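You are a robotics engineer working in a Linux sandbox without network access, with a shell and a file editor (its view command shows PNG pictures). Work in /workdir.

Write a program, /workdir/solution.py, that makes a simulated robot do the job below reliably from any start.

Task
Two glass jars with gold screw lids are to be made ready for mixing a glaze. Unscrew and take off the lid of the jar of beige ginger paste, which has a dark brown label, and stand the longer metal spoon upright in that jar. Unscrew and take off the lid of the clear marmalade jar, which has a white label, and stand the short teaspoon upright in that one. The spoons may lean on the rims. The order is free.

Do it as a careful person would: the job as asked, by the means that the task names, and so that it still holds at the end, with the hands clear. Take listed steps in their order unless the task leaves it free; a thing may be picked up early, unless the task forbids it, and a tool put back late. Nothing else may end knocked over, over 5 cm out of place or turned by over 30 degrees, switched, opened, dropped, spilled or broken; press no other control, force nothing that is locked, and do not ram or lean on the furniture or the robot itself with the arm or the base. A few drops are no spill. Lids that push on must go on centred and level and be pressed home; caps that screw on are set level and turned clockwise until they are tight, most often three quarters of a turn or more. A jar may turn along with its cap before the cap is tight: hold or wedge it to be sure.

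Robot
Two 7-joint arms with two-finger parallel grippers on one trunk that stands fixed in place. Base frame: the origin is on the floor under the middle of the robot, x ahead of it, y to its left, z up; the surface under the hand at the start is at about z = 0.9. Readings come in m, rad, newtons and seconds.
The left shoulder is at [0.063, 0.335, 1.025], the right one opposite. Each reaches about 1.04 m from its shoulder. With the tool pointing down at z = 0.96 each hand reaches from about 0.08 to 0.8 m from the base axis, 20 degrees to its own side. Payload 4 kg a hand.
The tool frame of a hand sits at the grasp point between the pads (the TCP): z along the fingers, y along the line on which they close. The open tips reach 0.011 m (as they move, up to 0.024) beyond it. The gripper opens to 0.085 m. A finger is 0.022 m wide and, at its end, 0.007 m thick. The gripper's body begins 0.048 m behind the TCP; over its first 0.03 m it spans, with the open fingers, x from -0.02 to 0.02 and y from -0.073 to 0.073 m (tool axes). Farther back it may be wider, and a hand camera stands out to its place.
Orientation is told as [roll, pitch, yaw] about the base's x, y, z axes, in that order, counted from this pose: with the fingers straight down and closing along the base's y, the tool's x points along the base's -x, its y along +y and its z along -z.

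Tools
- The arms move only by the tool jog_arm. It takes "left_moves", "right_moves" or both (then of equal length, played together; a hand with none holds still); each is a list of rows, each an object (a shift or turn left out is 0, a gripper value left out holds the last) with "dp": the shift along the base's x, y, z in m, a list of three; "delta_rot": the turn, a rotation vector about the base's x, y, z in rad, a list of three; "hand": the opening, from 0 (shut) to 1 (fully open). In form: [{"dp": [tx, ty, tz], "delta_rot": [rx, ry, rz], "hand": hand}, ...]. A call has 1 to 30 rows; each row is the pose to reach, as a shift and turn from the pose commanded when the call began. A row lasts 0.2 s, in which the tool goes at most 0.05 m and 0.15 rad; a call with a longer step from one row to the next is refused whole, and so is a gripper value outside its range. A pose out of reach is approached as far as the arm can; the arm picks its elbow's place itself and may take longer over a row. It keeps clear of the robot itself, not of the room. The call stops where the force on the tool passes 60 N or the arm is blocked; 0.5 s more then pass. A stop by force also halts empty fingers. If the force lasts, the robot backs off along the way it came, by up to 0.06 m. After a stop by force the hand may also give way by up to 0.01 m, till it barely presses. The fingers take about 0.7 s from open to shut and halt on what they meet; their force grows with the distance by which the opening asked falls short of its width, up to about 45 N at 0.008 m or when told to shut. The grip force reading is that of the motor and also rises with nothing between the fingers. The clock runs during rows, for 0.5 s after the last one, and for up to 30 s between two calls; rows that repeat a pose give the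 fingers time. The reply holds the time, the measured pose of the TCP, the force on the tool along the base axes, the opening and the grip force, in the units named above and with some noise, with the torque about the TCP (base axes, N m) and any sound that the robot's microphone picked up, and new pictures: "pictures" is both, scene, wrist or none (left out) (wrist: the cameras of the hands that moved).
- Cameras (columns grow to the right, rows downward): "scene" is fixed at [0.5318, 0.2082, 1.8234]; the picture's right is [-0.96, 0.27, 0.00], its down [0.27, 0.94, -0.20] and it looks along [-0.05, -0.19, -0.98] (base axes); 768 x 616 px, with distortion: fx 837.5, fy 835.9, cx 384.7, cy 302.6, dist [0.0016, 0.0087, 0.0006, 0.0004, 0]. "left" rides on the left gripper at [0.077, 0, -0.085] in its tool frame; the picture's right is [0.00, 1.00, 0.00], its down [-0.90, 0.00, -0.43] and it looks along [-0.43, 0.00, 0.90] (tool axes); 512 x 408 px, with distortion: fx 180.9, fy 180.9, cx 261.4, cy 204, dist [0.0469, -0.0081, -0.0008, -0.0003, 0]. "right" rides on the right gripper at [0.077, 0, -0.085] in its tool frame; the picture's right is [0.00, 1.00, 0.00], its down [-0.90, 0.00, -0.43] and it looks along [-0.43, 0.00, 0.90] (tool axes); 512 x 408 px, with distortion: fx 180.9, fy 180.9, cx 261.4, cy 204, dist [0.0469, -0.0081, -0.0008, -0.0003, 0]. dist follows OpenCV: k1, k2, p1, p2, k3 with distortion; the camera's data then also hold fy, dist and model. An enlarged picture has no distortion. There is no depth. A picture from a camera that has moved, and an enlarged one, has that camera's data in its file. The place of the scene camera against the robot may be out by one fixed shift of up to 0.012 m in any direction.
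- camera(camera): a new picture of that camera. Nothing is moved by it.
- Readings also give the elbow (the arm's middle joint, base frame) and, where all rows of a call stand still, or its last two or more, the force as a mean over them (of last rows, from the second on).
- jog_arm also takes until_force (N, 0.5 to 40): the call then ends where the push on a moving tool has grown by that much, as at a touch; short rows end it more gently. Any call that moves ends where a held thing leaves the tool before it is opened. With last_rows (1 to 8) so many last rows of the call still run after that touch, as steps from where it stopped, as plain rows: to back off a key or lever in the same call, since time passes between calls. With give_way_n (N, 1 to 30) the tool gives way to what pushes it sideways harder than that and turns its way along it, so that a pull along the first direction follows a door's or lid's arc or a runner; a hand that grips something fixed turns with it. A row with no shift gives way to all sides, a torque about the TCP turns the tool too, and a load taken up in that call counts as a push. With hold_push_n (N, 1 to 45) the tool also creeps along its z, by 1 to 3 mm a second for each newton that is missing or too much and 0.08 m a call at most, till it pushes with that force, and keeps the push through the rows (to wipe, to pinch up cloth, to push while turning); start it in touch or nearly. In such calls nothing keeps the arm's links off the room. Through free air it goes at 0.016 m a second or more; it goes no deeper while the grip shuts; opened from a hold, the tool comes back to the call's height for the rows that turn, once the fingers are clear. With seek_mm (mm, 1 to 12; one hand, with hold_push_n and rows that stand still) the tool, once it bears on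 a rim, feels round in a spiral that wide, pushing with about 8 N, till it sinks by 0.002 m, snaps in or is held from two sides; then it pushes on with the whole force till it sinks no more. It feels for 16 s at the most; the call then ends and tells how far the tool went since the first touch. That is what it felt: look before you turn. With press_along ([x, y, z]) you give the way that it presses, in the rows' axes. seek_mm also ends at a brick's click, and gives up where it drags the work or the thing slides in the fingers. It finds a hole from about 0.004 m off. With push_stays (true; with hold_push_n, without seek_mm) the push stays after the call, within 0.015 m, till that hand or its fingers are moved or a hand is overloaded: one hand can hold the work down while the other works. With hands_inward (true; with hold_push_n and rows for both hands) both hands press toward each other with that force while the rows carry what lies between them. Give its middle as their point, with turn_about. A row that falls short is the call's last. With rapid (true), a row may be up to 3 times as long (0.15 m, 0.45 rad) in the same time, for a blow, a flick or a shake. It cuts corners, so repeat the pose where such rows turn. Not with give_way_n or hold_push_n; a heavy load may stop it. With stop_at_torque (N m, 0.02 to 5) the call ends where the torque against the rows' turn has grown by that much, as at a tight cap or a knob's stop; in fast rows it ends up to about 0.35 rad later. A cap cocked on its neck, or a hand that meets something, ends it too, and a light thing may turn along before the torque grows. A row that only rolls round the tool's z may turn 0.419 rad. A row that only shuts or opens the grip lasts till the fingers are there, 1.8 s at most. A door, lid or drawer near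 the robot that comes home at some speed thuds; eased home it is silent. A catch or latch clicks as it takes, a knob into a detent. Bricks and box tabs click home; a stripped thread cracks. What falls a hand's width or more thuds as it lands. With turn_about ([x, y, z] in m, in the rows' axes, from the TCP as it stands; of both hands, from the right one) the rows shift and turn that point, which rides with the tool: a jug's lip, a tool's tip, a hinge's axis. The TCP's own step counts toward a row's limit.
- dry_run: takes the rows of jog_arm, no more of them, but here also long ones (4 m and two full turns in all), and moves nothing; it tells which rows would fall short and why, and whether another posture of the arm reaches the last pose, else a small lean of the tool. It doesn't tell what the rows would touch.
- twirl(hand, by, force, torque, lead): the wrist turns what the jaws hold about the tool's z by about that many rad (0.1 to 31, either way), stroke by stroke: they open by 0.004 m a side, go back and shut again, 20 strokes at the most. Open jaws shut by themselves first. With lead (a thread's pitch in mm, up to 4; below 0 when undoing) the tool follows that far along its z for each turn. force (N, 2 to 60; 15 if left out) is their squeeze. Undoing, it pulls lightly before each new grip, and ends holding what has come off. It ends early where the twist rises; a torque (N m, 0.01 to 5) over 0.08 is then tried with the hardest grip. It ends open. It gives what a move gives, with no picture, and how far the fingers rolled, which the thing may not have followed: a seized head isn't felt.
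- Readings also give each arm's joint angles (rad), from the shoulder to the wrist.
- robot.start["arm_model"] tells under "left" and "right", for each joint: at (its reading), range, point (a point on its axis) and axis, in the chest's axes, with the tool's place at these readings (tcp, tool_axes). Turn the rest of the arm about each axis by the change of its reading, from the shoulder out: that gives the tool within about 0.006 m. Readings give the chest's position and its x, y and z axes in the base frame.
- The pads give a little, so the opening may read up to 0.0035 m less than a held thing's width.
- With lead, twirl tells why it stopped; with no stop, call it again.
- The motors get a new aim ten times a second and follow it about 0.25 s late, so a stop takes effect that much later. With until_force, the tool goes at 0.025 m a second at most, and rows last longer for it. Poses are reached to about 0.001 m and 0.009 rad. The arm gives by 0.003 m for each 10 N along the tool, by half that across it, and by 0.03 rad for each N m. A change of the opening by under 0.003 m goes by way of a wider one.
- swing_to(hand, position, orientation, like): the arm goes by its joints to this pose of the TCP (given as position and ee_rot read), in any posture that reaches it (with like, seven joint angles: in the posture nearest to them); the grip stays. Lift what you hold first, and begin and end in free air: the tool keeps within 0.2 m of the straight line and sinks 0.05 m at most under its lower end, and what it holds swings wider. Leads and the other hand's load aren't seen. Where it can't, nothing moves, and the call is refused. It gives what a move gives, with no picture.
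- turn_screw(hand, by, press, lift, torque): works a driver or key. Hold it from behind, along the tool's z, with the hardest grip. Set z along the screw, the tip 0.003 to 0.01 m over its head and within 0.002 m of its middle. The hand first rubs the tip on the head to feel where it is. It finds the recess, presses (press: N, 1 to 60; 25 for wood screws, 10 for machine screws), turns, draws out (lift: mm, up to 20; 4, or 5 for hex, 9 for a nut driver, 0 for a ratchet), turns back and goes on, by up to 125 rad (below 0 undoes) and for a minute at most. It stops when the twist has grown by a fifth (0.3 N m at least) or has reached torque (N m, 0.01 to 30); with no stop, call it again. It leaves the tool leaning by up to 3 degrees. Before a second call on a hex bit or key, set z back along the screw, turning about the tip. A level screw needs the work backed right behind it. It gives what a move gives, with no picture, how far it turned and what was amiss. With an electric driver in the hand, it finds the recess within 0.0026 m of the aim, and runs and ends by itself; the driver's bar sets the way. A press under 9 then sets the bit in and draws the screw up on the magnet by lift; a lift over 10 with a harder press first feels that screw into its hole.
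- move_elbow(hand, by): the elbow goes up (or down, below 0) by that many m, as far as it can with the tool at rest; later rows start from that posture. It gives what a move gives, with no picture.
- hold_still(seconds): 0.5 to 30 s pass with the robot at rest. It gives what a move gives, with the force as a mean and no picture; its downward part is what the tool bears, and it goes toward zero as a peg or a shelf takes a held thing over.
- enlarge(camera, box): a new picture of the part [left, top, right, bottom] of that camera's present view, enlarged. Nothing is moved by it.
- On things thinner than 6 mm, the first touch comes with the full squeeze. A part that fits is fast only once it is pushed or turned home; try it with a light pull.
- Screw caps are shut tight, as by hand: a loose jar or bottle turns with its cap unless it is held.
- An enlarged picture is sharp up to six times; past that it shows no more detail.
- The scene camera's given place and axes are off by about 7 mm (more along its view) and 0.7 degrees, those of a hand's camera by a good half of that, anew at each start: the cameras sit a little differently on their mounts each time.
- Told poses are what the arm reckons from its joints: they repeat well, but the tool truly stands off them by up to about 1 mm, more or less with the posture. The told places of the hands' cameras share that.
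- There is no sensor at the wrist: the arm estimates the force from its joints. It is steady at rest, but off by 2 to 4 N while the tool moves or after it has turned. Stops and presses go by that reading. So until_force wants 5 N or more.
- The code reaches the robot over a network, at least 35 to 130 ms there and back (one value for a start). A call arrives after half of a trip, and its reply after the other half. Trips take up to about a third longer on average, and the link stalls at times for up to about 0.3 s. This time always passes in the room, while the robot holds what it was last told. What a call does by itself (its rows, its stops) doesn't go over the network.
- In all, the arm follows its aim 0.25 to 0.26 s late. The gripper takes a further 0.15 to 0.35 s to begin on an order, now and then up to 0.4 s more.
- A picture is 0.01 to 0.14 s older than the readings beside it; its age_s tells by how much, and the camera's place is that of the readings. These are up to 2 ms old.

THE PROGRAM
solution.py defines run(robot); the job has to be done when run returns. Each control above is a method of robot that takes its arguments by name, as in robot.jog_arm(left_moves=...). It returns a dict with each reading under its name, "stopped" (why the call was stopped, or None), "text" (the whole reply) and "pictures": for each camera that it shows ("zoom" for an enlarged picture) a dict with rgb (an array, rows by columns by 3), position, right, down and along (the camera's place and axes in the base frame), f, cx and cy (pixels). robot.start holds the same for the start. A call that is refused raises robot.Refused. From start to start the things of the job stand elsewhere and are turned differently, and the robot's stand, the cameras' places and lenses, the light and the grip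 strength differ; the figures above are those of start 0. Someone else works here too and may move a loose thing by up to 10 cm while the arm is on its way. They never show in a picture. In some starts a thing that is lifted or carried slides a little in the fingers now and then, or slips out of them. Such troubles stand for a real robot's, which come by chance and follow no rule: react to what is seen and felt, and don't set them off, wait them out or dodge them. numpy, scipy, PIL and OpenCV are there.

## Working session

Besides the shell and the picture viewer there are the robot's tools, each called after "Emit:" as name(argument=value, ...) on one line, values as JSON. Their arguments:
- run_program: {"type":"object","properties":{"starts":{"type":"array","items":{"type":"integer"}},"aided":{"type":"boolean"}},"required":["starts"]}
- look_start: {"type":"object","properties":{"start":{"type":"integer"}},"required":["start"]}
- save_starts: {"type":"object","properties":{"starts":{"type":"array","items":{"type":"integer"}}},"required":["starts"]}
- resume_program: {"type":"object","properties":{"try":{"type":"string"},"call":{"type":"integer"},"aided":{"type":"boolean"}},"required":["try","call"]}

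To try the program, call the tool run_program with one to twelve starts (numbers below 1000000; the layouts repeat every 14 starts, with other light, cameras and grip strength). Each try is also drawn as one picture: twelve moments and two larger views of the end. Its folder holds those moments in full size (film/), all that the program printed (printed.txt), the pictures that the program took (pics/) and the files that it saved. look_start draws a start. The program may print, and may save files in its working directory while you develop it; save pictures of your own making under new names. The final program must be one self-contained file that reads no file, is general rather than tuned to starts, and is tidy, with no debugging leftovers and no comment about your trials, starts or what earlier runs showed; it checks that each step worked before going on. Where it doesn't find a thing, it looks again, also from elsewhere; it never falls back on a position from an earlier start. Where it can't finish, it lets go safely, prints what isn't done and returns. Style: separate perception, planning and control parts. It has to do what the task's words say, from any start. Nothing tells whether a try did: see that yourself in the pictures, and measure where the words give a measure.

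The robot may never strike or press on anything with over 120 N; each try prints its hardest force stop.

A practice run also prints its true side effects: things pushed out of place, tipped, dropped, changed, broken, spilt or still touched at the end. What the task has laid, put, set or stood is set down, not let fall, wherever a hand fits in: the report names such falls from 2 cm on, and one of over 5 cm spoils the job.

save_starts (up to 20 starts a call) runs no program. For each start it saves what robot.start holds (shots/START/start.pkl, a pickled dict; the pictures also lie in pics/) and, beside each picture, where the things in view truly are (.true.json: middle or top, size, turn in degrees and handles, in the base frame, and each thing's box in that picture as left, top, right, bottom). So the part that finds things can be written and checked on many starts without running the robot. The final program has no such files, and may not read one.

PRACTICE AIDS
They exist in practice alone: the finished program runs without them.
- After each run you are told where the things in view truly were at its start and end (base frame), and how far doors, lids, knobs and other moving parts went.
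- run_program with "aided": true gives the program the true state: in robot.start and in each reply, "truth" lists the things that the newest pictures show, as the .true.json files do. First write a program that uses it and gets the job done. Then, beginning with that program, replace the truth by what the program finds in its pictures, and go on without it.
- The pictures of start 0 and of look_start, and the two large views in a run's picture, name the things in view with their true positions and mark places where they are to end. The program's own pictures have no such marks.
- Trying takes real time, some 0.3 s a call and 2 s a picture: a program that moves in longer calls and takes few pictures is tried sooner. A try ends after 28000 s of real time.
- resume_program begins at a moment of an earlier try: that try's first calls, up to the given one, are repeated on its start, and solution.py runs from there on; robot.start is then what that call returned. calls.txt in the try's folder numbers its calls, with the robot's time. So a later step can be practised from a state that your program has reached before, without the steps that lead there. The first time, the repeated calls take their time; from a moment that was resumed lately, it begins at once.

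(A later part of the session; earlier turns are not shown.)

```bash
cd /workdir && cat dev/src/22_planner.py dev/src/24_plans.py
```

```text
@dataclass
class Way:
    """A run of tool poses for one hand, with the arm's posture and covering balls at each."""
    side: str
    poses: np.ndarray
    postures: np.ndarray
    centres: np.ndarray
    radii: np.ndarray
    cost: float


def gap_between(centres, radii, other_centres, other_radii):
    """Least gap from each set of balls (..., m) to all of some other balls."""
    other_radii = np.broadcast_to(other_radii, other_centres.shape[:-1]).ravel()
    gaps = cdist(centres.reshape(-1, 3), other_centres.reshape(-1, 3)) - other_radii
    return (gaps.min(1).reshape(centres.shape[:-1]) - radii).min(-1)


def crowding(room):
    """Cost of passing something with this much room."""
    return 0.008 / np.clip(room - 0.003, 0.001, 0.04)


def clear_of(ways, other):
    """Those ways that keep clear of a way of the other hand, cheapest first."""
    gaps = [gap_between(way.centres, way.radii, other.centres, other.radii).min() for way in ways]
    return cheapest_first(replace(way, cost=way.cost + crowding(gap))
                          for way, gap in zip(ways, gaps) if gap > Planner.LEAST_ROOM)


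def cheapest_first(ways):
    return sorted(ways, key=lambda way: way.cost)


def best_pair(firsts, seconds_for, purpose, count=25):
    """The cheapest pair of ways among the first few; `seconds_for` gives the partners of a way."""
    pairs = ((first, second) for first in firsts for second in seconds_for(first)[:1])
    pairs = list(itertools.islice(pairs, count))
    if not pairs:
        raise Setback(f"there is no room to {purpose}")
    return min(pairs, key=lambda pair: pair[0].cost + pair[1].cost)


class Planner:
    """Finds ways and routes on which an arm keeps clear of the scene and of the other arm."""

    LEAST_ROOM = 0.006      # on ways, which are gone slowly and with a guard on the force
    ROUTE_ROOM = 0.02       # on routes between them

    def __init__(self, arms):
        self.arms, self.scene = arms, UnseenScene()
        self.variety = 0.0      # random share of the costs, so that a step is not tried alike twice
        self._random = np.random.default_rng(0)
        columns = [(*arm.shoulder - depth * UP, 0.065) for arm in arms.values() for depth in (0, 0.08, 0.16)]
        mast = [(-0.04, 0.0, z, 0.08) for z in np.arange(0.85, 1.7, 0.1)]
        self._trunk = np.array(columns + mast)
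        self.parked = {side: arm.solve(self.park_pose(side)[None, None])[0][0, 0]
                       for side, arm in arms.items()}

    @staticmethod
    def park_pose(side):
        return leaning_pose(mirrored(side, (0.35, 0.35, 1.24)), np.pi, 0.35)

    def _room(self, centres, radii, other_arm, touching=()):
        return np.minimum.reduce([self.scene.room(centres, radii, touching),
                                  gap_between(centres, radii, self._trunk[:, :3], self._trunk[:, 3]),
                                  gap_between(centres, radii, *other_arm)])

    def ways(self, side, options, tool_balls, touching=(), near=None, other_arm=None):
        """The options (cost, poses) that this hand can follow, cheapest first.

        It may come right up to the things named in `touching`. Postures like `near` are preferred.
        The other arm counts as parked unless its balls are given."""
        costs, paths = (np.array(column) for column in zip(*options))
        centres, radii = transform(paths, tool_balls[:, :3]), tool_balls[:, 3]
        free = ((self.scene.room(centres, radii, touching).min(1) > self.LEAST_ROOM)
                & (self.scene.room(centres, radii).min(1) > -0.003))
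        if not free.any():
            return []
        arm, costs, paths = self.arms[side], costs[free], paths[free]
        postures, able = arm.solve(paths)
        centres, radii = arm.balls(postures.reshape(-1, 7), tool_balls)
        centres = centres.reshape(*paths.shape[:2], -1, 3)
        other_arm = other_arm or self.arms[OTHER[side]].balls(self.parked[OTHER[side]][None], hand_balls(WIDE))
        room = self._room(centres, radii, other_arm, touching).min(1)
        travel = np.abs(postures[:, 0] - (self.parked[side] if near is None else near)).sum(1)
        costs = (costs + crowding(room) + 0.1 / np.maximum(arm.slack(postures), 0.01) + 0.08 * travel
                 + self.variety * self._random.random(len(costs)))
        return cheapest_first(Way(side, paths[index], postures[index], centres[index], radii, costs[index])
                              for index in np.flatnonzero(able & (room > self.LEAST_ROOM)))

    def route(self, side, start, goal, tool_balls, other_arm):
        """Postures to swing through from `start` to `goal`, the goal included."""
        arm = self.arms[side]
        levers = np.array([0.8, 0.8, 0.6, 0.6, 0.4, 0.4, 0.2])      # about how far a radian moves the arm
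        ends = np.array([start, goal])
        end_room = self._room(*arm.balls(ends, tool_balls), other_arm)

        def spare_room(postures):
            ramp = end_room - 0.003 + 0.05 * cdist(postures * levers, ends * levers)
            wanted = np.minimum(ramp.min(1), self.ROUTE_ROOM)
            return self._room(*arm.balls(postures, tool_balls), other_arm) - wanted

        def is_clear(first, second):
            postures = np.linspace(first, second, int(np.abs(second - first) @ levers / 0.015) + 2)
            return all((spare_room(some) > 0).all() for some in (postures[::5], postures))

        if is_clear(start, goal):
            return [goal]
        for scatter in (0.3, 0.5, 0.8):
            shares = np.clip(self._random.uniform(-0.4, 1.4, (400, 1)), 0, 1)
            stops = start + (goal - start) * shares + self._random.normal(size=(400, 7)) * (
                scatter * self._random.random((400, 1)))
            stops = stops[(arm.slack(stops[:, None]) > arm.LIMIT_MARGIN) & (spare_room(stops) > 0.01)]
            nodes = np.vstack([ends, stops[:150]])
            found = shortest_chain(nodes, cdist(nodes * levers, nodes * levers) + 0.1, is_clear)
            if found is not None:
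                return found
        raise Setback(f"there is no free route for the {side} arm")


def shortest_chain(nodes, lengths, is_clear):
    """The nodes after the first on the shortest chain of clear legs to the second; None if none is found."""
    clear = set()
    for _ in range(700):
        distances, following = dijkstra(lengths, indices=1, return_predecessors=True)
        if np.isinf(distances[0]):
            break
        chain = [0]
        while chain[-1] != 1:
            chain.append(following[chain[-1]])
        for leg in set(zip(chain, chain[1:])) - clear:
            if not is_clear(*nodes[list(leg)]):
                lengths[leg] = lengths[leg[::-1]] = np.inf
                break
            clear.add(leg)
        else:
            return nodes[chain[1:]]
    return None


ALL_ROUND = np.radians(np.arange(0, 360, 15))
PICK_OPENING, TAKE_OPENING = 0.03, 0.05
NECK = 0.47                 # share of a spoon's length at which it stands high enough to be picked up
JAR_FLOOR = 0.005
SPOTS = np.array([(x, y, COUNTER) for x in np.arange(0.3, 0.8, 0.02) for y in np.arange(-0.45, 0.46, 0.02)])


def approach(grasp, *distances):
    return [backed(grasp, distance) for distance in distances] + [grasp]


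@contextmanager
def supposing(jar, place):
    """Plan as if the jar stood at this place, or nowhere."""
    true_place, jar.place = jar.place, place
    try:
        yield
    finally:
        jar.place = true_place


def plan_opening(planner, jar):
    """Ways for the hand that turns the lid and for the one that holds the jar.

    The turning way is: hover, grasp, three steps of one stroke, lid lifted."""
    holds, twists = [], []
    for toward, tilt, height in itertools.product(ALL_ROUND, np.radians([68, 76, 84]), (0.042, 0.058)):
        palm = PALM[0] * np.sin(tilt) - PALM[1] * np.cos(tilt)
        grasp = backed(leaning_pose(jar.place + height * UP, toward, tilt), max(jar.radius + 0.004 - palm, 0))
        holds.append((0.0, approach(grasp, 0.09, 0.06, 0.03)))
    for toward, tilt, stroke, camera_above in itertools.product(
            ALL_ROUND, np.radians([0, 15, 30, 45, 60]), np.radians([90, 60, 40]), (True, False)):
        grasp = leaning_pose(jar.place, toward, tilt, camera_above)
        grasp = shifted(grasp, (jar.lid_bottom - 0.003 + tip_depth(grasp, 2 * jar.lid_radius)) * UP)
        steps = [shifted(turned(grasp, angle * UP, jar.place), jar.lead * angle * UP)
                 for angle in np.linspace(0, stroke, 4)]
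        twists.append((tilt + 1.2 / stroke, [backed(grasp, 0.07), *steps, shifted(steps[-1], 0.035 * UP)]))
    holding, twisting = ({side: planner.ways(side, options, hand_balls(WIDE), [jar.name]) for side in SIDES}
                         for options in (holds, twists))
    return best_pair(cheapest_first(twisting["left"] + twisting["right"]),
                     lambda twist: clear_of(holding[OTHER[twist.side]], twist), f"open the {jar.name}")


def corridor_room(scene, jar, goals, ignore=()):
    """Least room beside the jar on the straight line to each goal; what it touches at the start is no hindrance."""
    lines = jar.place + (goals - jar.place)[:, None] * np.linspace(0, 1, 40)[:, None]
    room = scene.floor_room(lines, [jar.name, *ignore]) - jar.radius
    return room.min(1) - np.minimum(room[:, 0], 0)


def plan_carrying(planner, jar, goal):
    """A way to carry the jar, unturned and as low as may be.

    It is: two hovers, grasp, lifted, seven steps to over the goal, down, off."""
    lift = UP * (0.007 if corridor_room(planner.scene, jar, goal[None])[0] > 0.003 else 0.025)
    options = []
    for toward, tilt in itertools.product(np.radians(np.arange(0, 360, 7.5)), np.radians([12, 22, 32, 45, 60])):
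        grasp = leaning_pose(jar.place + (jar.lid_top - 0.029) * UP, toward, tilt)
        down = shifted(grasp, goal - jar.place)
        carry = [shifted(grasp, lift + (goal - jar.place) * share) for share in np.linspace(0, 1, 8)]
        options.append((0.0, [*approach(grasp, 0.07, 0.035), *carry, down, backed(down, 0.07)]))
    with supposing(jar, None):
        ways = cheapest_first(way for side in SIDES for way in planner.ways(side, options, hand_balls(WIDE)))
    if not ways:
        raise Setback(f"there is no room to carry the {jar.name}")
    return ways[0]


def plan_work_spot(planner, jar):
    """A place to which the jar can be carried in a straight line, and where it can be opened."""
    scene = planner.scene
    on_the_way = corridor_room(scene, jar, SPOTS, scene.flat_things())
    there = scene.floor_room(SPOTS, [jar.name]) - jar.radius
    costs = (np.linalg.norm(SPOTS - jar.place, axis=1) + 1.5 * np.abs(SPOTS[:, 0] - 0.5)
             - 3 * np.minimum(there, 0.08) - 20 * np.minimum(on_the_way, 0.01)
             - 10 * np.clip(corridor_room(scene, jar, SPOTS), 0, 0.005))
    usable = [index for index in np.argsort(costs) if on_the_way[index] > -0.005 and there[index] > 0.01]
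    for spot in SPOTS[usable[:48:3]]:
        with suppress(Setback):
            plan_carrying(planner, jar, spot)
            with supposing(jar, spot):
                plan_opening(planner, jar)
            return spot
    raise Setback(f"there is no place at which the {jar.name} can be opened")


def spot_costs(scene, *places):
    """Costs of the spots: by their distances from these places, and for being near the counter's edge."""
    return (20 * np.maximum(0.13 - inside(scene.border, SPOTS), 0)
            + sum(2 * np.linalg.norm((SPOTS - place)[:, :2], axis=1) for place in places))


def plan_putting_down(planner, side, joints, load, other_arm, keep_away):
    """A way to set a load on a free patch of counter, far from the places in `keep_away`: hover, down, off."""
    tool = planner.arms[side].forward(joints[None])[0][0]
    middle = at_height(load.own_balls[:, :3].mean(0), 0)
    radius = (np.linalg.norm(load.own_balls[:, :2] - middle[:2], axis=1) + load.own_balls[:, 3]).max()
    rest = shifted(turned(np.linalg.inv(load.pose), [0, -load.tip_up, 0], np.zeros(3)), -middle)
    balls = hand_balls(WIDE if load.name == "lid" else PICK_OPENING)
    rest = shifted(rest, max((balls[:, 3] - transform(rest, balls[:, :3])[:, 2]).max() - 0.001, 0) * UP)
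    room = planner.scene.floor_room(SPOTS) - radius
    costs = spot_costs(planner.scene, tool[:3, 3]) + 3 * crowding(room)
    for place in keep_away:
        costs += 8 * np.maximum(0.2 - np.linalg.norm(SPOTS - place, axis=1), 0)
    options = []
    for index in [index for index in np.argsort(costs) if room[index] > 0.01][:120:2]:
        for angle in ALL_ROUND[::3]:
            down = shifted(turned(rest, angle * UP, np.zeros(3)), SPOTS[index])
            options.append((costs[index], [shifted(down, 0.05 * UP), down, backed(down, 0.06)]))
    ways = planner.ways(side, options, balls, ["counter"], joints, other_arm) if options else []
    if not ways:
        raise Setback(f"there is no room to put the {load.name} down")
    return ways[0]


def plan_picks(planner, side, spoon):
    """Ways to take a lying spoon by the edges of its neck: three hovers, grasp, lifted."""
    neck = transform(spoon.pose, spoon.point(NECK)[None])[0]
    along = heading(bearing(spoon.pose[:3, 0]))
    options = []
    for pitch, roll, camera_side in itertools.product(np.radians([0, -15, 15, -30, 30]),
                                                      np.radians([0, -12, 12]), (-1, 1)):
        grasp = turned(make_pose(neck, -UP, camera_side * along), pitch * np.cross(UP, along), neck)
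        grasp = turned(grasp, roll * along, neck)
        depth = max(tip_depth(grasp, opening) for opening in (0.007, PICK_OPENING))
        grasp = backed(grasp, (neck[2] - depth - COUNTER - 0.0015) / grasp[2, 2])
        options.append((1.5 * abs(pitch) + 6 * abs(roll) + 0.3 * camera_side,
                        [*approach(grasp, 0.09, 0.05, 0.02), shifted(grasp, 0.04 * UP)]))
    return planner.ways(side, options, hand_balls(PICK_OPENING), [spoon.name, "counter"])


def end_pinch(spoon, slant, camera_out):
    """Tool pose (spoon frame) that pinches the handle's end flat, at a slant to the handle."""
    fingers = np.array([-np.cos(slant), np.sin(slant), 0.0])
    crossing = spoon.point(1 - 0.016 / spoon.length)
    return make_pose(crossing - 0.008 * fingers, fingers, np.array([1.0 if camera_out else -1.0, 0, 0]))


def standing_poses(jar, facing, pinch):
    """Tool poses that lower a pinched spoon, its bowl open to the heading `facing`, into the jar.

    They are: hover, bowl at the mouth, standing (or fingertips just over the rim), off."""
    tip = jar.place + JAR_FLOOR * UP - 0.055 * jar.spoon.length * heading(facing)
    down = make_pose(tip, heading(facing), UP) @ pinch
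    mouth = shifted(down, (jar.rim - JAR_FLOOR + 0.005) * UP)
    down = shifted(down, max(jar.top + 0.003 + tip_depth(down, 0.004) - down[2, 3], 0) * UP)
    return [shifted(mouth, 0.025 * UP), mouth, down, backed(down, 0.07)]


def plan_watches(planner, side, jar):
    """Ways for a camera with a free sight of the jar's mouth: a pose, then four close beside it."""
    beside = [(0.004, 0.018, 0), (0.018, 0.008, 0), (0.018, -0.01, 0), (0.002, -0.018, 0)]
    ways = []
    for distance in (0.24, 0.32):
        options = []
        for toward, tilt in itertools.product(ALL_ROUND, np.radians([35, 50, 65])):
            pose = leaning_pose(at_height(jar.place, jar.top + 0.03), toward, tilt)
            pose = shifted(backed(pose, distance), -pose[:3, :3] @ CAMERA)
            options.append((abs(tilt - 0.95) + 8 * (distance - 0.24),
                            [pose] + [shifted(pose, pose[:3, :3] @ step) for step in beside]))
        sight = [(*CAMERA + reach * UP, 0.012) for reach in np.arange(0.04, distance - 0.07, 0.02)]
        ways += planner.ways(side, options, np.vstack([hand_balls(WIDE), sight]))
    return cheapest_first(ways)


def plan_watch(planner, jar):
    watches = cheapest_first(way for side in SIDES for way in plan_watches(planner, side, jar))
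    if not watches:
        raise Setback(f"there is no free sight of the {jar.name}")
    return watches[0]


def plan_standing(planner, side, jar, pinch, watches, count=25):
    """The way for the hand that lowers the spoon, and one of the `watches` for the other, best facing the bowl."""
    def partners(standing):
        face = (standing.poses[0] @ np.linalg.inv(pinch))[:3, 2]
        return clear_of([replace(watch, cost=watch.cost + 2 - 2 * abs(face @ watch.poses[0, :3, 2]))
                         for watch in watches], standing)

    options = [(0.0, standing_poses(jar, facing, pinch)) for facing in ALL_ROUND]
    return best_pair(planner.ways(side, options, hand_balls(PICK_OPENING), [jar.name]), partners,
                     f"stand the {jar.spoon.name} in the {jar.name}", count)


def plan_spoon(planner, jar):
    """The way to pick the spoon up, the pinches that suit the other hand, and a way of that hand into the jar."""
    plans = []
    for side in SIDES:
        picks = plan_picks(planner, side, jar.spoon)
        if not picks:
            continue
        watches = plan_watches(planner, side, jar)
        for slant, camera_out in itertools.product(np.radians([20, 35, 50, 65]), (True, False)):
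            pinches, pairs = [], []
            for pinch in (end_pinch(jar.spoon, sign * slant, camera_out) for sign in (1, -1)):
                with suppress(Setback):
                    pairs.append(plan_standing(planner, OTHER[side], jar, pinch, watches, count=3))
                    pinches.append(pinch)
            if pairs:
                standing, watch = pairs[0]
                cost = picks[0].cost + standing.cost + 0.3 * watch.cost + 0.5 * abs(slant - 0.7) - len(pairs)
                plans.append((cost, picks[0], pinches, standing))
    if not plans:
        raise Setback(f"there is no room to bring the {jar.spoon.name} into the {jar.name}")
    return min(plans, key=lambda plan: plan[0])[1:]


def plan_hand_over(planner, side, joints, load, spoon, pinches, standing):
    """Ways for the giving hand (offer, off) and the taking one (two hovers, pinch), low over free counter."""
    tool = planner.arms[side].forward(joints[None])[0][0]
    costs = (spot_costs(planner.scene, tool[:3, 3], standing.poses[0, :3, 3])
             + 8 * np.maximum(0.13 - planner.scene.floor_room(SPOTS), 0))
    options = []
    for index, height, angle, dip in itertools.product(
            np.argsort(costs)[[0, 8, 25, 60, 120]], (0.11, 0.17), ALL_ROUND[::2], np.radians([10, 40, 70])):
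        pose = np.eye(4)
        pose[:3, :3] = Rotation.from_euler("yz", [-dip, angle]).as_matrix()
        pose[:3, 3] = SPOTS[index] + height * UP - pose[:3, :3] @ spoon.point(NECK)
        offer = pose @ np.linalg.inv(load.pose)
        options.append((costs[index] + 4 * height, [offer, backed(offer, 0.07)]))
    offers = planner.ways(side, options, np.vstack([hand_balls(PICK_OPENING), load.balls()]), near=joints)

    def takings(offer):
        options = [(0.0, approach(offer.poses[0] @ load.pose @ pinch, 0.07, 0.035)) for pinch in pinches]
        ways = planner.ways(OTHER[side], options, hand_balls(TAKE_OPENING), near=standing.postures[0])
        bare = np.isin(np.arange(len(offer.radii)) - len(hand_balls(0)), range(len(load.own_balls)), invert=True)
        return clear_of(ways, replace(offer, centres=offer.centres[:, bare], radii=offer.radii[bare]))

    return best_pair(offers, takings, f"hand the {spoon.name} over")
```

```bash
cd /workdir && cat dev/src/30_hand.py dev/src/32_body.py dev/src/40_looking.py
```

```text
# ======================================================================================
# Control
# ======================================================================================

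GUARD = 12.0        # the push (N) that ends a move close to things


class Hand:
    """One arm with its gripper and camera."""

    def __init__(self, robot, side, readings):
        self.robot, self.side, self.readings = robot, side, readings
        self.arm = Arm(robot.start, side)
        self.aim = self.pose            # the commanded pose, from which rows are counted
        self.mount_error = None         # true less told place of the camera, in the tool frame
        self.opening = WIDE             # to which the fingers go when they let go
        self.engaged = False            # whether the fingers may be round something
        self.load = None
        self._least_gap = 0.0           # under which the load is gone
        picture = robot.start["pictures"][side]
        self._picture_size = np.array(picture["rgb"].shape[1::-1])
        self._projection = np.array([[picture["f"], 0, picture["cx"]], [0, picture["f"], picture["cy"]], [0, 0, 1]]
                                    ) @ [picture["right"], picture["down"], picture["along"]] @ self.aim[:3, :3]

    @property
    def pose(self):
        pose = np.eye(4)
        pose[:3, :3] = Rotation.from_euler("xyz", self._read("ee_rot")).as_matrix() @ TOOL_DOWN
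        pose[:3, 3] = self._read("position")
        return pose

    @property
    def joints(self):
        return self._read("joint angles")

    @property
    def gap(self):
        return float(self._read("finger_gap"))

    def tool_balls(self):
        return np.vstack([hand_balls(self.gap)] + ([self.load.balls()] if self.load else []))

    def balls(self):
        return self.arm.balls(self.joints[None], self.tool_balls())

    def _read(self, name):
        return np.array(self.readings[f"{self.side}_{name}"])

    def _call(self, control, **arguments):
        try:
            reply = getattr(self.robot, control)(**arguments)
        except self.robot.Refused as refusal:
            raise Setback(f"{control} was refused: {refusal}") from None
        self.readings.update(reply)
        return reply

    def _arrived(self, goal, reply):
        """Note the new commanded pose; tell whether the call ran to its goal."""
        miss = np.linalg.inv(goal) @ self.pose
        arrived = (not reply["stopped"] and np.linalg.norm(miss[:3, 3]) < 0.012
                   and Rotation.from_matrix(miss[:3, :3]).magnitude() < 0.08)
        self.aim = goal if arrived else self.pose
        self.check_load()
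        return arrived

    def _fell_short(self):
        return Setback(f"the {self.side} hand fell short: {self.readings['stopped'] or 'out of reach'}")

    def move(self, goal, speed=0.12, guarded=False):
        """Go straight to a pose; tell whether the tool got there."""
        shift = goal[:3, 3] - self.aim[:3, 3]
        turn = Rotation.from_matrix(goal[:3, :3] @ self.aim[:3, :3].T).as_rotvec()
        count = int(np.ceil(max(np.linalg.norm(shift) / (0.2 * speed), np.linalg.norm(turn) / 0.12, 1)))
        if count > 30:
            halfway = shifted(turned(self.aim, turn / 2, self.aim[:3, 3]), shift / 2)
            return self.move(halfway, speed, guarded) and self.move(goal, speed, guarded)
        rows = [{"dp": list(shift * share), "delta_rot": list(turn * share)}
                for share in np.arange(1, count + 1) / count]
        guard = {"until_force": GUARD} if guarded else {}
        return self._arrived(goal, self._call("jog_arm", **{f"{self.side}_moves": rows}, **guard))

    def go(self, goal, speed=0.12, guarded=False):
        """Go straight to a pose that has to be reached."""
        if not self.move(goal, speed, guarded):
            raise self._fell_short()

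    def swing(self, joints):
        """Go by the joints to a posture, in legs short enough to keep to the straight way."""
        start = self.joints
        legs = int(np.ceil(max(np.abs(joints - start)[:6].max() / 0.8, 1)))
        for first, last in itertools.pairwise(np.linspace(start, joints, legs + 1)):
            *on_the_way, goal = self.arm.forward(np.linspace(first, last, 5)[1:])[0]
            angles = Rotation.from_matrix(goal[:3, :3] @ TOOL_DOWN).as_euler("xyz")
            try:
                reply = self._call("swing_to", hand=self.side, position=list(goal[:3, 3]),
                                   orientation=list(angles), like=list(last))
            except Setback:
                for pose in (*on_the_way, goal):
                    self.go(pose)
            else:
                if not self._arrived(goal, reply):
                    raise self._fell_short()

    def _set_fingers(self, opening):
        reply = self._call("jog_arm", **{f"{self.side}_moves": [{"hand": opening / WIDE}]})
        if reply["stopped"]:
            self.aim = self.pose

    def open(self, opening=None):
        """Open the fingers. With nothing pushing on it, the tool stands where it is commanded."""
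        self.opening, self.load = opening or self.opening, None
        if abs(self.gap - self.opening) > 0.003:
            self._set_fingers(self.opening)
        self.aim = self.pose

    def shut(self):
        """Shut the fingers; give the gap at which they end."""
        self._set_fingers(0.0)
        return self.gap

    def shut_on(self, name, least, most):
        if not least < self.shut() < most:
            raise Setback(f"the {self.side} hand did not get hold of the {name} (gap {self.gap:.4f})")

    def carry(self, load, width):
        """Note that the hand is free to take away a load that it has gripped at this width."""
        self.load, self._least_gap, self.engaged = load, max(width - 0.008, 0.0015), False
        self.check_load()

    def check_load(self):
        if self.load and self.gap < self._least_gap:
            name, self.load = self.load.name, None
            raise Setback(f"the {name} slipped out of the {self.side} hand")

    def let_go(self, opening=None):
        """Open the fingers and draw them back."""
        self.open(opening)
        self.engaged = False
        self.go(backed(self.aim, 0.065), guarded=True)

    def picture(self, point=None, size=None):
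        """The camera's whole picture, or an enlarged one of a patch of this size round a point."""
        if point is not None:
            column, row, depth = self._projection @ (transform(np.linalg.inv(self.pose), point[None])[0] - CAMERA)
            half = self._picture_size * max(0.22 * size / max(depth, 0.01), 0.09)
            if (2 * half < 0.9 * self._picture_size).all():
                middle = np.clip(np.array([column, row]) / depth, half, self._picture_size - half)
                box = [int(value) for value in (*(middle - half), *(middle + half))]
                return self._call("enlarge", camera=self.side, box=box)["pictures"]["zoom"]
        return self._call("camera", camera=self.side)["pictures"][self.side]


class Body:
    """Both arms: moves that heed the scene and each other, and views from their cameras."""

    def __init__(self, robot):
        readings = dict(robot.start)
        self.hands = {side: Hand(robot, side, readings) for side in SIDES}
        self.planner = Planner({side: hand.arm for side, hand in self.hands.items()})

    def other(self, hand):
        return self.hands[OTHER[hand.side]]

    def travel(self, hand, posture):
        if np.abs(posture - hand.joints).max() > 0.03:
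            for stop in self.planner.route(hand.side, hand.joints, posture, hand.tool_balls(),
                                           self.other(hand).balls()):
                hand.swing(stop)

    def park(self, hand):
        self.travel(hand, self.planner.parked[hand.side])

    def park_both(self):
        """Park the arms in whichever order is possible."""
        first, second = self.hands.values()
        with suppress(Setback):
            self.park(first)
        self.park(second)
        self.park(first)

    def begin(self, way):
        """Bring a hand to the first pose of its way."""
        hand = self.hands[way.side]
        self.travel(hand, way.postures[0])
        hand.go(way.poses[0])
        return hand

    def reach(self, way, steps, opening, look):
        """Go so many steps along a way, each after a look; give the hand and the way's corrected poses.

        `look` tells how the thing has moved from where the way was planned for."""
        self.hands[way.side].open(opening)
        hand = self.begin(way)
        for step in range(1, steps + 1):
            poses = look(hand) @ way.poses
            hand.engaged = True
            hand.go(poses[step], guarded=True)
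        return hand, poses

    def put_down(self, hand, keep_away=()):
        """Set a hand's load on a free patch of counter; give the place."""
        way = plan_putting_down(self.planner, hand.side, hand.joints, hand.load,
                                self.other(hand).balls(), keep_away)
        self.begin(way)
        hand.engaged = True
        hand.move(way.poses[1], guarded=True)
        place = at_height((hand.pose @ hand.load.pose)[:3, 3], COUNTER)
        hand.let_go()
        return place

    def shot(self, hand, point=None, size=None):
        """A picture, the tool's pose, and the balls that cover the robot in it."""
        picture = hand.picture(point, size)
        other, fingers = self.other(hand), finger_balls(hand.gap)
        centres, radii = other.arm.balls(other.joints[None], hand_balls(other.gap))
        return picture, hand.pose, (np.vstack([centres[0], transform(hand.pose, fingers[:, :3])]),
                                    np.concatenate([radii, fingers[:, 3]]))

    @staticmethod
    def view_of(hand, shot):
        picture, pose, balls = shot
        return View(picture, picture["position"] + pose[:3, :3] @ hand.mount_error, balls)

    def view(self, hand, point, size):
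        return self.view_of(hand, self.shot(hand, point, size))


# ======================================================================================
# The job: looking for its things
# ======================================================================================

# Where the left tool is held, with the wrist leaning back by the tilt, to see the counter and what is over it.
COUNTER_STATIONS = 0.35, [(0.35, 0.32, 1.22), (0.41, 0.27, 1.21), (0.36, 0.21, 1.2), (0.44, 0.18, 1.22),
                          (0.48, 0.12, 1.2), (0.41, 0.1, 1.22), (0.36, 0.05, 1.2), (0.45, 0.03, 1.21)]
WALL_STATIONS = 1.3, [(0.45, 0.06, 1.33), (0.46, 0.1, 1.39), (0.45, 0.15, 1.31), (0.46, 0.21, 1.37),
                      (0.45, 0.26, 1.3)]


class Lookout:
    """Finds the jars, the spoons and all that is in the way, and keeps their places up to date."""

    def __init__(self, body, jars):
        self.body, self.jars = body, jars
        self._surveys = 0

    def survey(self):
        """Look the whole counter over with the empty hands, each time from a little elsewhere."""
        offset = 0.02 * min(self._surveys, 1) * (heading(2.4 * self._surveys) + UP)
        self._surveys += 1
        hands = [hand for hand in self.body.hands.values() if not hand.load]
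        from_above, from_ahead = zip(*(self._views_of(hand, offset) for hand in hands))
        self._find_jars(sum(from_above + from_ahead, []))
        if len(hands) == 2:
            cloud = without_specks(np.vstack([point_cloud(views) for views in from_above + from_ahead]))
            border = counter_border(cloud)
            self._find_spoons(sum(from_above, []), border)
            self.body.planner.scene = Scene(cloud, border, self.jars)

    def _hold_at(self, hand, position, tilt, by_joints):
        pose = leaning_pose(position, np.pi, tilt)
        if by_joints:
            self.body.travel(hand, hand.arm.solve(pose[None, None])[0][0, 0])
        hand.go(pose, speed=0.2)

    def _views_of(self, hand, offset):
        hand.open(WIDE)
        groups = []
        for tilt, stations in (COUNTER_STATIONS, WALL_STATIONS):
            groups.append([])
            for index, station in enumerate(stations):
                self._hold_at(hand, mirrored(hand.side, station + offset), tilt, by_joints=index == 0)
                groups[-1].append(self.body.shot(hand))
        if hand.mount_error is None:
            hand.mount_error = find_mount_error([shot[0] for shot in sum(groups, [])], hand.pose, hand.gap)
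        self.body.park(hand)
        return [[self.body.view_of(hand, shot) for shot in shots] for shots in groups]

    def _find_jars(self, views):
        sought = [jar for jar in self.jars if jar.undone()]
        taken = [jar.place for jar in self.jars if not jar.undone()]
        for jar, (_, place, closed) in zip(sought, find_jars(views, sought, taken)):
            jar.place, jar.closed = place, closed

    def _find_spoons(self, views, border):
        """The longer spoon first, for the same reason. Each likely place gets a closer look."""
        taken = []
        for spoon in sorted((jar.spoon for jar in self.jars), key=lambda spoon: -spoon.length):
            spoon.pose, best = None, 0.5
            for guess in [] if spoon.standing else spoon_candidates(views, border, spoon):
                middle = transform(guess, spoon.point(0.5)[None])[0]
                if best > 0.62 or (taken and cdist([middle], taken).min() < 0.02):
                    continue
                hand = self.body.hands["left" if middle[1] > -0.1 else "right"]
                self.body.park(self.body.other(hand))
                station = np.clip(middle + (-0.1, 0, 0.3), (0.35, -0.35, 1.2), (0.48, 0.35, 1.2))
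                self._hold_at(hand, station, COUNTER_STATIONS[0], by_joints=True)
                pose, score = fit_spoon([self.body.view(hand, middle, 0.23)], spoon, guess, UP, 0.018, 0.15)
                if score > best:
                    spoon.pose, best = pose, score
            if spoon.pose is not None:
                taken += list(transform(spoon.pose, spoon.balls()[:, :3]))
        self.body.park_both()

    def look_at_jar(self, hand, jar):
        view = self.body.view(hand, jar.place + 0.7 * jar.rim * UP, 0.15)
        place, score = fit_jar([view], jar, jar.place, jar.closed, 0.036)
        if score < 0.55:
            raise Setback(f"the {jar.name} is not to be seen where it was")
        jar.place = place

    def jar_tracker(self, jar):
        """A look that tells how the jar has moved from where it is now."""
        first = jar.place

        def look(hand):
            self.look_at_jar(hand, jar)
            return small_move(shifted(np.eye(4), first), shifted(np.eye(4), jar.place), jar.name)
        return look

    def spoon_tracker(self, spoon):
        """A look that tells how the lying spoon has moved from where it is now."""
        first = spoon.pose

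        def look(hand):
            view = self.body.view(hand, transform(spoon.pose, spoon.point(0.45)[None])[0], 1.25 * spoon.length)
            pose, score = fit_spoon([view], spoon, spoon.pose, UP, 0.008, 0.08)
            if score < 0.4:
                raise Setback(f"the {spoon.name} is not to be seen where it lay")
            spoon.pose = pose
            return small_move(first, pose, spoon.name)
        return look

    def look_at_held(self, holder, spoon, hands):
        """See with these hands whether the spoon has slid or swung between the holder's pads."""
        holder.check_load()
        pose = holder.pose @ holder.load.pose
        middle = transform(pose, spoon.point(0.45)[None])[0]
        views = [self.body.view(hand, middle, 1.25 * spoon.length) for hand in hands]
        _, unmoved = fit_spoon(views, spoon, pose, holder.pose[:3, 1], 0.001, 0.01)
        pose, score = fit_spoon(views, spoon, pose, holder.pose[:3, 1], 0.014, 0.15)
        if score > max(unmoved + 0.08, 0.35):
            holder.load.pose = np.linalg.inv(holder.pose) @ pose

    def sees_standing(self, watch, jar):
        """Look from the poses of a watching way whether a spoon's handle rises from the jar."""
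        hand, views = self.begin_watching(watch), []
        for pose in watch.poses:
            hand.go(pose)
            views.append(self.body.view(hand, at_height(jar.place, jar.top + 0.03), 0.16))
        self.body.park(hand)
        return sees_handle(point_cloud(views), self.body.planner.scene, jar)

    def begin_watching(self, watch):
        self.body.hands[watch.side].open(WIDE)
        return self.body.begin(watch)


def small_move(first, second, name):
    """The move from one pose of a thing to another, if it is so small that the planned ways still hold."""
    move = second @ np.linalg.inv(first)
    if (np.linalg.norm((second - first)[:3, 3]) > 0.02
            or Rotation.from_matrix(move[:3, :3]).magnitude() > 0.25):
        raise Setback(f"the {name} has been moved")
    return move
```

```bash
cd /workdir && cat dev/src/42_job.py dev/exp/debug.py dev/exp/r12.py dev/lg.py dev/build.sh dev/ed.py
```

```text
# ======================================================================================
# The job: its steps
# ======================================================================================

class Job:
    TRIES_IN_A_ROW = 3      # for one jar, before the other has its turn
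    MOST_TRIES = 9          # for each jar

    def __init__(self, robot):
        self.body, self.jars = Body(robot), jars_of_the_job()
        self.planner, self.lookout = self.body.planner, Lookout(self.body, self.jars)

    def do(self):
        """Work until both jars are ready or the tries are used up; give what is not done."""
        setbacks = {jar.name: 0 for jar in self.jars}
        up_to_date = False
        while pending := [jar for jar in self.jars if jar.undone() and setbacks[jar.name] < self.MOST_TRIES]:
            jar = min(pending, key=lambda jar: setbacks[jar.name] // self.TRIES_IN_A_ROW)
            try:
                if not up_to_date:
                    self.clear_hands(keep=setbacks[jar.name] % self.TRIES_IN_A_ROW > 0)
                    self.lookout.survey()
                    up_to_date = True
                self.prepare(jar)
            except Setback as setback:
                print(f"setback: {setback}")
                setbacks[jar.name] += 1
                self.planner.variety = 0.5 * (setbacks[jar.name] - 1)
                up_to_date = False
        for _ in range(self.TRIES_IN_A_ROW):
            with suppress(Setback):
                self.clear_hands(keep=False)
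                break
        return [step for jar in self.jars for step in jar.undone()]

    def clear_hands(self, keep):
        """Let go of everything gently and park. With `keep`, a spoon that is ready to be stood stays held."""
        hands = self.body.hands.values()
        for hand in hands:
            with suppress(Setback):
                hand.check_load()
        for hand in hands:
            if hand.engaged and not hand.load:
                with suppress(Setback):
                    hand.let_go()
        for hand in hands:
            if hand.load and not (keep and hand.load.tip_up):
                with suppress(Setback):
                    self.body.park(self.body.other(hand))
                self.body.put_down(hand)
        self.body.park_both()

    def prepare(self, jar):
        if jar.place is None:
            raise Setback(f"the {jar.name} is not to be seen")
        if jar.closed:
            self.open(jar)
        if jar.home is not None:
            self.put_back(jar)
        if not jar.spoon.standing:
            self.stand_spoon(jar)

    # ---------------------------------------------------------------- jars

    def open(self, jar):
        try:
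            twisting, holding = plan_opening(self.planner, jar)
        except Setback:
            self.carry(jar, plan_work_spot(self.planner, jar))
            twisting, holding = plan_opening(self.planner, jar)
        look = self.lookout.jar_tracker(jar)
        holder, _ = self.body.reach(holding, 3, WIDE, look)
        self.grip_jar(holder, jar)
        twister, (_, *stroke, lifted) = self.body.reach(twisting, 1, WIDE, look)
        self.unscrew(twister, holder, stroke, jar)
        jar.closed = False
        twister.go(lifted, guarded=True)
        underside = shifted(np.eye(4), jar.place + (jar.lid_bottom - 0.004) * UP)
        twister.carry(Load("lid", np.linalg.inv(stroke[0]) @ underside, jar.lid_balls()), 2 * jar.lid_radius)
        holder.let_go()
        with suppress(Setback):
            self.body.park(holder)
        in_use = [other.place for other in self.jars if other.closed and other.place is not None]
        in_use += [] if jar.home is None else [jar.home, (jar.home + jar.place) / 2]
        jar.lid_place = self.body.put_down(twister, in_use)
        self.body.park_both()
        print(f"the {jar.name} is open")

    @staticmethod
    def grip_jar(hand, jar):
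        """Shut a hand on the jar's body, which draws the jar to the middle between the pads."""
        hand.shut_on(jar.name, 2 * jar.radius - 0.007, 2 * jar.radius + 0.003)
        across = hand.pose[:3, 1] * (1, 1, 0)
        jar.place = jar.place - across * ((jar.place - hand.pose[:3, 3]) @ across)

    @staticmethod
    def unscrew(twister, holder, stroke, jar):
        """Turn the lid stroke by stroke until a light pull raises it without the jar."""
        def apart():
            return twister.pose[2, 3] - holder.pose[2, 3]

        sweep = Rotation.from_matrix(stroke[-1][:3, :3] @ stroke[0][:3, :3].T).magnitude()
        for _ in range(int(4 * np.pi / sweep)):
            twister.shut_on("lid", 2 * jar.lid_radius - 0.003, 2 * jar.lid_radius + 0.003)
            for pose in stroke[1:]:
                twister.go(pose)
            before = apart()
            twister.go(shifted(stroke[-1], 0.007 * UP), speed=0.02)
            if apart() > before + 0.0035:
                return
            twister.go(stroke[-1])
            twister.open()
            for pose in stroke[-2::-1]:
                twister.go(pose)
        raise Setback(f"the lid of the {jar.name} does not come off")

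    def put_back(self, jar):
        """Carry the jar home, but for a finger's breadth that keeps it off its neighbours."""
        away = jar.place - jar.home
        if np.linalg.norm(away) > 0.025:
            self.carry(jar, jar.home + 0.018 * away / np.linalg.norm(away))
        jar.home = None

    def carry(self, jar, goal):
        way = plan_carrying(self.planner, jar, goal)
        hand, poses = self.body.reach(way, 2, WIDE, self.lookout.jar_tracker(jar))
        self.grip_jar(hand, jar)
        jar.home = jar.place if jar.home is None else jar.home
        grasp, lifted = poses[2:4]
        try:
            hand.go(lifted, speed=0.04)
            hand.go(shifted(lifted, goal - jar.place), guarded=True)
        finally:
            jar.place = at_height(jar.place + (hand.pose - grasp)[:3, 3], COUNTER)
            hand.move(shifted(hand.aim, (grasp - hand.aim)[2, 3] * UP), guarded=True)
        hand.let_go()
        self.lookout.look_at_jar(hand, jar)
        self.body.park(hand)

    # ---------------------------------------------------------------- spoons

    def stand_spoon(self, jar):
        spoon = jar.spoon
        carrier = next((hand for hand in self.body.hands.values() if hand.load), None)
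        if carrier is None and spoon.pose is not None:
            picking, pinches, standing = plan_spoon(self.planner, jar)
            carrier = self.hand_over(self.pick(spoon, picking), spoon, pinches, standing)
        if carrier:
            watch = self.lower_into(carrier, jar)
        else:
            watch = plan_watch(self.planner, jar)
        spoon.standing = self.lookout.sees_standing(watch, jar)
        if not spoon.standing:
            raise Setback(f"the {spoon.name} is not to be seen in the {jar.name}")
        print(f"the {spoon.name} stands in the {jar.name}")

    def pick(self, spoon, way):
        hand, poses = self.body.reach(way, 3, PICK_OPENING, self.lookout.spoon_tracker(spoon))
        hand.shut_on(spoon.name, 0.025 * spoon.length, 0.013)
        hand.carry(Load(spoon.name, np.linalg.inv(hand.aim) @ spoon.pose, spoon.balls()), hand.gap)
        spoon.pose = None
        hand.go(poses[4], speed=0.05)
        return hand

    def hand_over(self, giver, spoon, pinches, standing):
        """Pass the spoon to the other hand, which can hold it by the very end; give that hand."""
        offer, taking = plan_hand_over(self.planner, giver.side, giver.joints, giver.load, spoon, pinches, standing)
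        self.body.begin(offer)
        planned = giver.aim @ giver.load.pose

        def look(hand):
            self.lookout.look_at_held(giver, spoon, [giver, hand])
            return giver.aim @ giver.load.pose @ np.linalg.inv(planned)

        taker, _ = self.body.reach(taking, 2, TAKE_OPENING, look)
        giver.check_load()
        taker.shut_on(spoon.name, 0.0015, 0.009)
        taker.carry(Load(spoon.name, np.linalg.inv(taker.aim) @ giver.aim @ giver.load.pose, spoon.balls(), 0.45),
                    taker.gap)
        giver.let_go()
        self.body.park(giver)
        return taker

    def lower_into(self, hand, jar):
        """Stand the held spoon in the jar, watched by the other hand; give the watching way."""
        standing, watch = plan_standing(self.planner, hand.side, jar, np.linalg.inv(hand.load.pose),
                                        plan_watches(self.planner, OTHER[hand.side], jar))
        facing = bearing((standing.poses[0] @ hand.load.pose)[:3, 2])
        look = self.lookout.jar_tracker(jar)
        self.body.begin(standing)
        watcher = self.lookout.begin_watching(watch)
        for step in (0, 1):
            look(watcher)
            self.lookout.look_at_held(hand, jar.spoon, [watcher])
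            poses = standing_poses(jar, facing, np.linalg.inv(hand.load.pose))
            hand.go(poses[step], guarded=True)
        hand.engaged = True
        try:
            if not hand.move(poses[2], guarded=True) and hand.pose[2, 3] > poses[2][2, 3] + 0.015:
                raise Setback(f"the {jar.spoon.name} met something on its way into the {jar.name}")
            look(watcher)
        except Setback:
            if hand.load:
                hand.go(poses[0], speed=0.05)
                hand.engaged = False
            raise
        hand.let_go(PICK_OPENING)
        self.body.park(hand)
        return watch


def run(robot):
    undone = Job(robot).do()
    print("not done: " + "; ".join(undone) if undone else "both jars are ready")


# ---------------- debugging wrapper (practice only)
import pickle, time as _time
_LOG=[]; _ST={'rd':None,'truth':{}}; _F=open('log.txt','w')
def _say(*a):
    print(f"{_ST['rd']['time']:.0f}s #{_ST.get('n',0)}",*a,file=_F,flush=True)
_NAMES={'marmalade jar':'orange marmalade jar','ginger paste jar':'ginger paste jar','teaspoon':'teaspoon','long spoon':'spoon'}
_call0=Hand._call
def _call(self,control,**a):
    _ST['rd']=self.readings; _ST['n']=_ST.get('n',0)+1
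    r=_call0(self,control,**a)
    _ST['truth'].update({t['name']:dict(t,at=self.readings['time']) for t in r.get('truth',[])})
    if r.get('stopped'): _say('STOP',self.side,control,r['stopped'][:90])
    for l in r['text'].split('\n'):
        if 'sound' in l.lower() or 'heard' in l.lower(): _say('SOUND',l[:100])
    return r
Hand._call=_call
def _bare(vs):
    import copy
    out=[copy.copy(v) for v in vs]
    for v in out: v._edges={}; v.sight=v.sight.astype(np.float16)
    return [v.__dict__ for v in out]
_fj=fit_jar
def fit_jar(views,jar,place,closed,reach):
    p,s=_fj(views,jar,place,closed,reach); t=_ST['truth'].get(_NAMES[jar.name])
    if len(views)>1: return p,s
    _say('jar',jar.name[:4],'closed' if closed else 'open',len(views),f'score {s:.2f} shift',((p-place)[:2]*1000).round(1),'err',((p-t['centre'])[:2]*1000).round(1) if t else None)
    _LOG.append(dict(kind='jar',name=jar.name,views=_bare(views),guess=place,closed=closed,result=p,score=s,truth=dict(_ST['truth']),time=_ST['rd']['time']))
    return p,s
_fjs=find_jars
def find_jars(views,jars,taken):
    R=_fjs(views,jars,taken)
    for j,(s,p,c) in zip(jars,R):
        t=_ST['truth'].get(_NAMES[j.name]); _say('find',j.name[:4],'closed' if c else 'open',len(views),f'{s:.2f} err',((p-t['centre'])[:2]*1000).round(1) if t and p is not None else p)
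    _LOG.append(dict(kind='find',views=_bare(views),result=R,truth=dict(_ST['truth']),time=_ST['rd']['time']))
    return R
_fs=fit_spoon
def fit_spoon(views,spoon,pose,normal,reach,swing):
    p,s=_fs(views,spoon,pose,normal,reach,swing); t=_ST['truth'].get(_NAMES[spoon.name])
    if reach<.002: _ST['un']=s; return p,s
    def e(P): return (P[:3,:3].T@((P@[spoon.length/2,0,.0475*spoon.length,1])[:3]-t['centre'])*1000).round(0) if t else None
    _say('spoon',spoon.name[:4],'lying' if normal is UP else 'held',len(views),('' if normal is UP else f"unmoved {_ST['un']:.2f}"),f'score {s:.2f} turn {np.degrees(Rotation.from_matrix(p[:3,:3]@pose[:3,:3].T).magnitude()):.1f} err',e(pose),'->',e(p))
    _LOG.append(dict(kind='spoon',name=spoon.name,views=_bare(views),guess=pose,normal=np.array(normal),reach=reach,swing=swing,result=p,score=s,truth=dict(_ST['truth']),time=_ST['rd']['time']))
    return p,s
_pc=point_cloud
def point_cloud(views):
    _ST['pcv']=views; return _pc(views)
_sh=sees_handle
def sees_handle(cloud,scene,jar):
    r=_sh(cloud,scene,jar); t=_ST['truth'].get(_NAMES[jar.spoon.name]); _say('handle',r,len(cloud),t and (t['centre'],t['tilt'],t['foot_top_z']))
    _LOG.append(dict(kind='handle',name=jar.name,views=_bare(_ST['pcv']),cloud=cloud,place=jar.place,result=r,truth=dict(_ST['truth']),time=_ST['rd']['time']))
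    return r
_si=Scene.__init__
def _sinit(self,cloud,border,jars):
    _si(self,cloud,border,jars)
    _LOG.append(dict(kind='scene',cloud=cloud.astype('f4'),border=border,places=[j.place for j in jars],spoons=[j.spoon.pose for j in jars],truth=dict(_ST['truth']),time=_ST['rd']['time']))
Scene.__init__=_sinit
def _wrap(cls,name,show=lambda self,*a:''):
    f=getattr(cls,name)
    def g(self,*a,**k):
        if _ST['rd']: _say('>',name,show(self,*a))
        return f(self,*a,**k)
    setattr(cls,name,g)
def _desc(self,w,*a):
    z=w.poses[0][:3,2]; return f"{w.side} {w.poses[0][:3,3].round(3)} dir {np.degrees(bearing(-z)):.0f} tilt {np.degrees(np.arccos(np.clip(-z[2],-1,1))):.0f} cost {w.cost:.1f}"
_wrap(Body,'begin',_desc); _wrap(Lookout,'survey'); _wrap(Body,'put_down')
for _n in ('open','carry','pick','hand_over','lower_into','clear_hands'): _wrap(Job,_n)
_shut=Hand.shut
def _shut2(self):
    g=_shut(self); _say('shut',self.side,g,'F',self._read('ft_force')); return g
Hand.shut=_shut2
_S0=Setback.__init__
def _S1(self,*a):
    Exception.__init__(self,*a)
    if _ST['rd']: _say('SETBACK',*a)
Setback.__init__=_S1
_run=run
Job.MOST_TRIES=3
def run(robot):
    t=_time.time()
    try: _run(robot)
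    finally:
        _say('end; real',round(_time.time()-t)); pickle.dump(dict(log=_LOG,start={k:v for k,v in robot.start.items() if k!='pictures'}),open('log.pkl','wb'))


def run(robot):
    robot.start['pictures']={s:robot.camera(camera=s)['pictures'][s] for s in SIDES}
    body=Body(robot); L,R=body.hands['left'],body.hands['right']
    r=L.readings
    def st(tag):
        tr=robot.camera(camera='scene')['truth'] if tag[0]=='!' else []
        print(tag,round(r['time'],1),'L',np.round(r['left_position'],4),r['left_ft_force'],'R',np.round(r['right_position'],4),r['right_ft_force'],r['right_finger_gap'],(r.get('stopped') or '')[:20],
          [(np.round(t['centre'],4),t.get('turn_deg',t.get('turn'))) for t in tr if t['name'] in('lid','orange marmalade jar')])
    st('!begin')
    place=np.array([0.376,-0.042,0.9]); g=R.aim.copy()
    for k in range(7):
        for a in np.radians([20,40,60]):
            R.go(shifted(turned(g,a*UP,place),0.0006*a*UP))
        st('!turned'); end=R.aim.copy(); z0=R.pose[2,3]; h0=L.pose[2,3]
        R.move(shifted(end,0.005*UP),speed=0.025); st('pulled'); print('   rise',round((R.pose[2,3]-z0)*1000,1),round((L.pose[2,3]-h0)*1000,1))
        R.go(end); R.open(WIDE); st('opened')
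        for a in np.radians([40,20,0]):
            R.go(turned(g,a*UP,place))
        R.shut()
    st('!end')
    R.move(shifted(R.aim,0.035*UP),guarded=True); st('!lift')
from data import *
import sol
from sol import *
def log(run): return pickle.load(open(f'/workdir/runs/{run}/log.pkl','rb'))['log']
def mk(ds):
    out=[]
    for d in ds:
        v=View.__new__(View); v.__dict__.update(d); v.sight=v.sight.astype('f4'); v._edges={}; out.append(v)
    return out
TN={'marmalade jar':'orange marmalade jar','ginger paste jar':'ginger paste jar','teaspoon':'teaspoon','long spoon':'spoon'}
def tplace(e): return at_height(e['truth'][TN[e['name']]]['centre'],COUNTER)
def draw(im,v,pts,col=(255,0,0),k=1):
    px,d=v.project(pts.reshape(-1,3))
    for p in px:
        if abs(p)<5000: cv2.circle(im,(int(round(p.real*k)),int(round(p.imag*k))),1,col,-1)
#!/bin/bash
# build.sh            -> final program;   build.sh exp/foo.py -> library parts + experiment
cd /workdir/dev
if [ -z "$1" ]; then cat src/*.py > ../solution.py; else cat src/*.py "$1" > ../solution.py; fi
cat src/*.py > sol.py
python3 -m py_compile ../solution.py && wc -l ../solution.py
def sub(f,a,b,cnt=1):
    f='/workdir/dev/src/'+f; s=open(f).read(); assert s.count(a)>=1,(f,a); open(f,'w').write(s.replace(a,b,cnt))
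def between(f,a,b,new):
    f='/workdir/dev/src/'+f; s=open(f).read(); i=s.index(a); j=s.index(b,i+1) if b else len(s); open(f,'w').write(s[:i]+new+s[j:])
```

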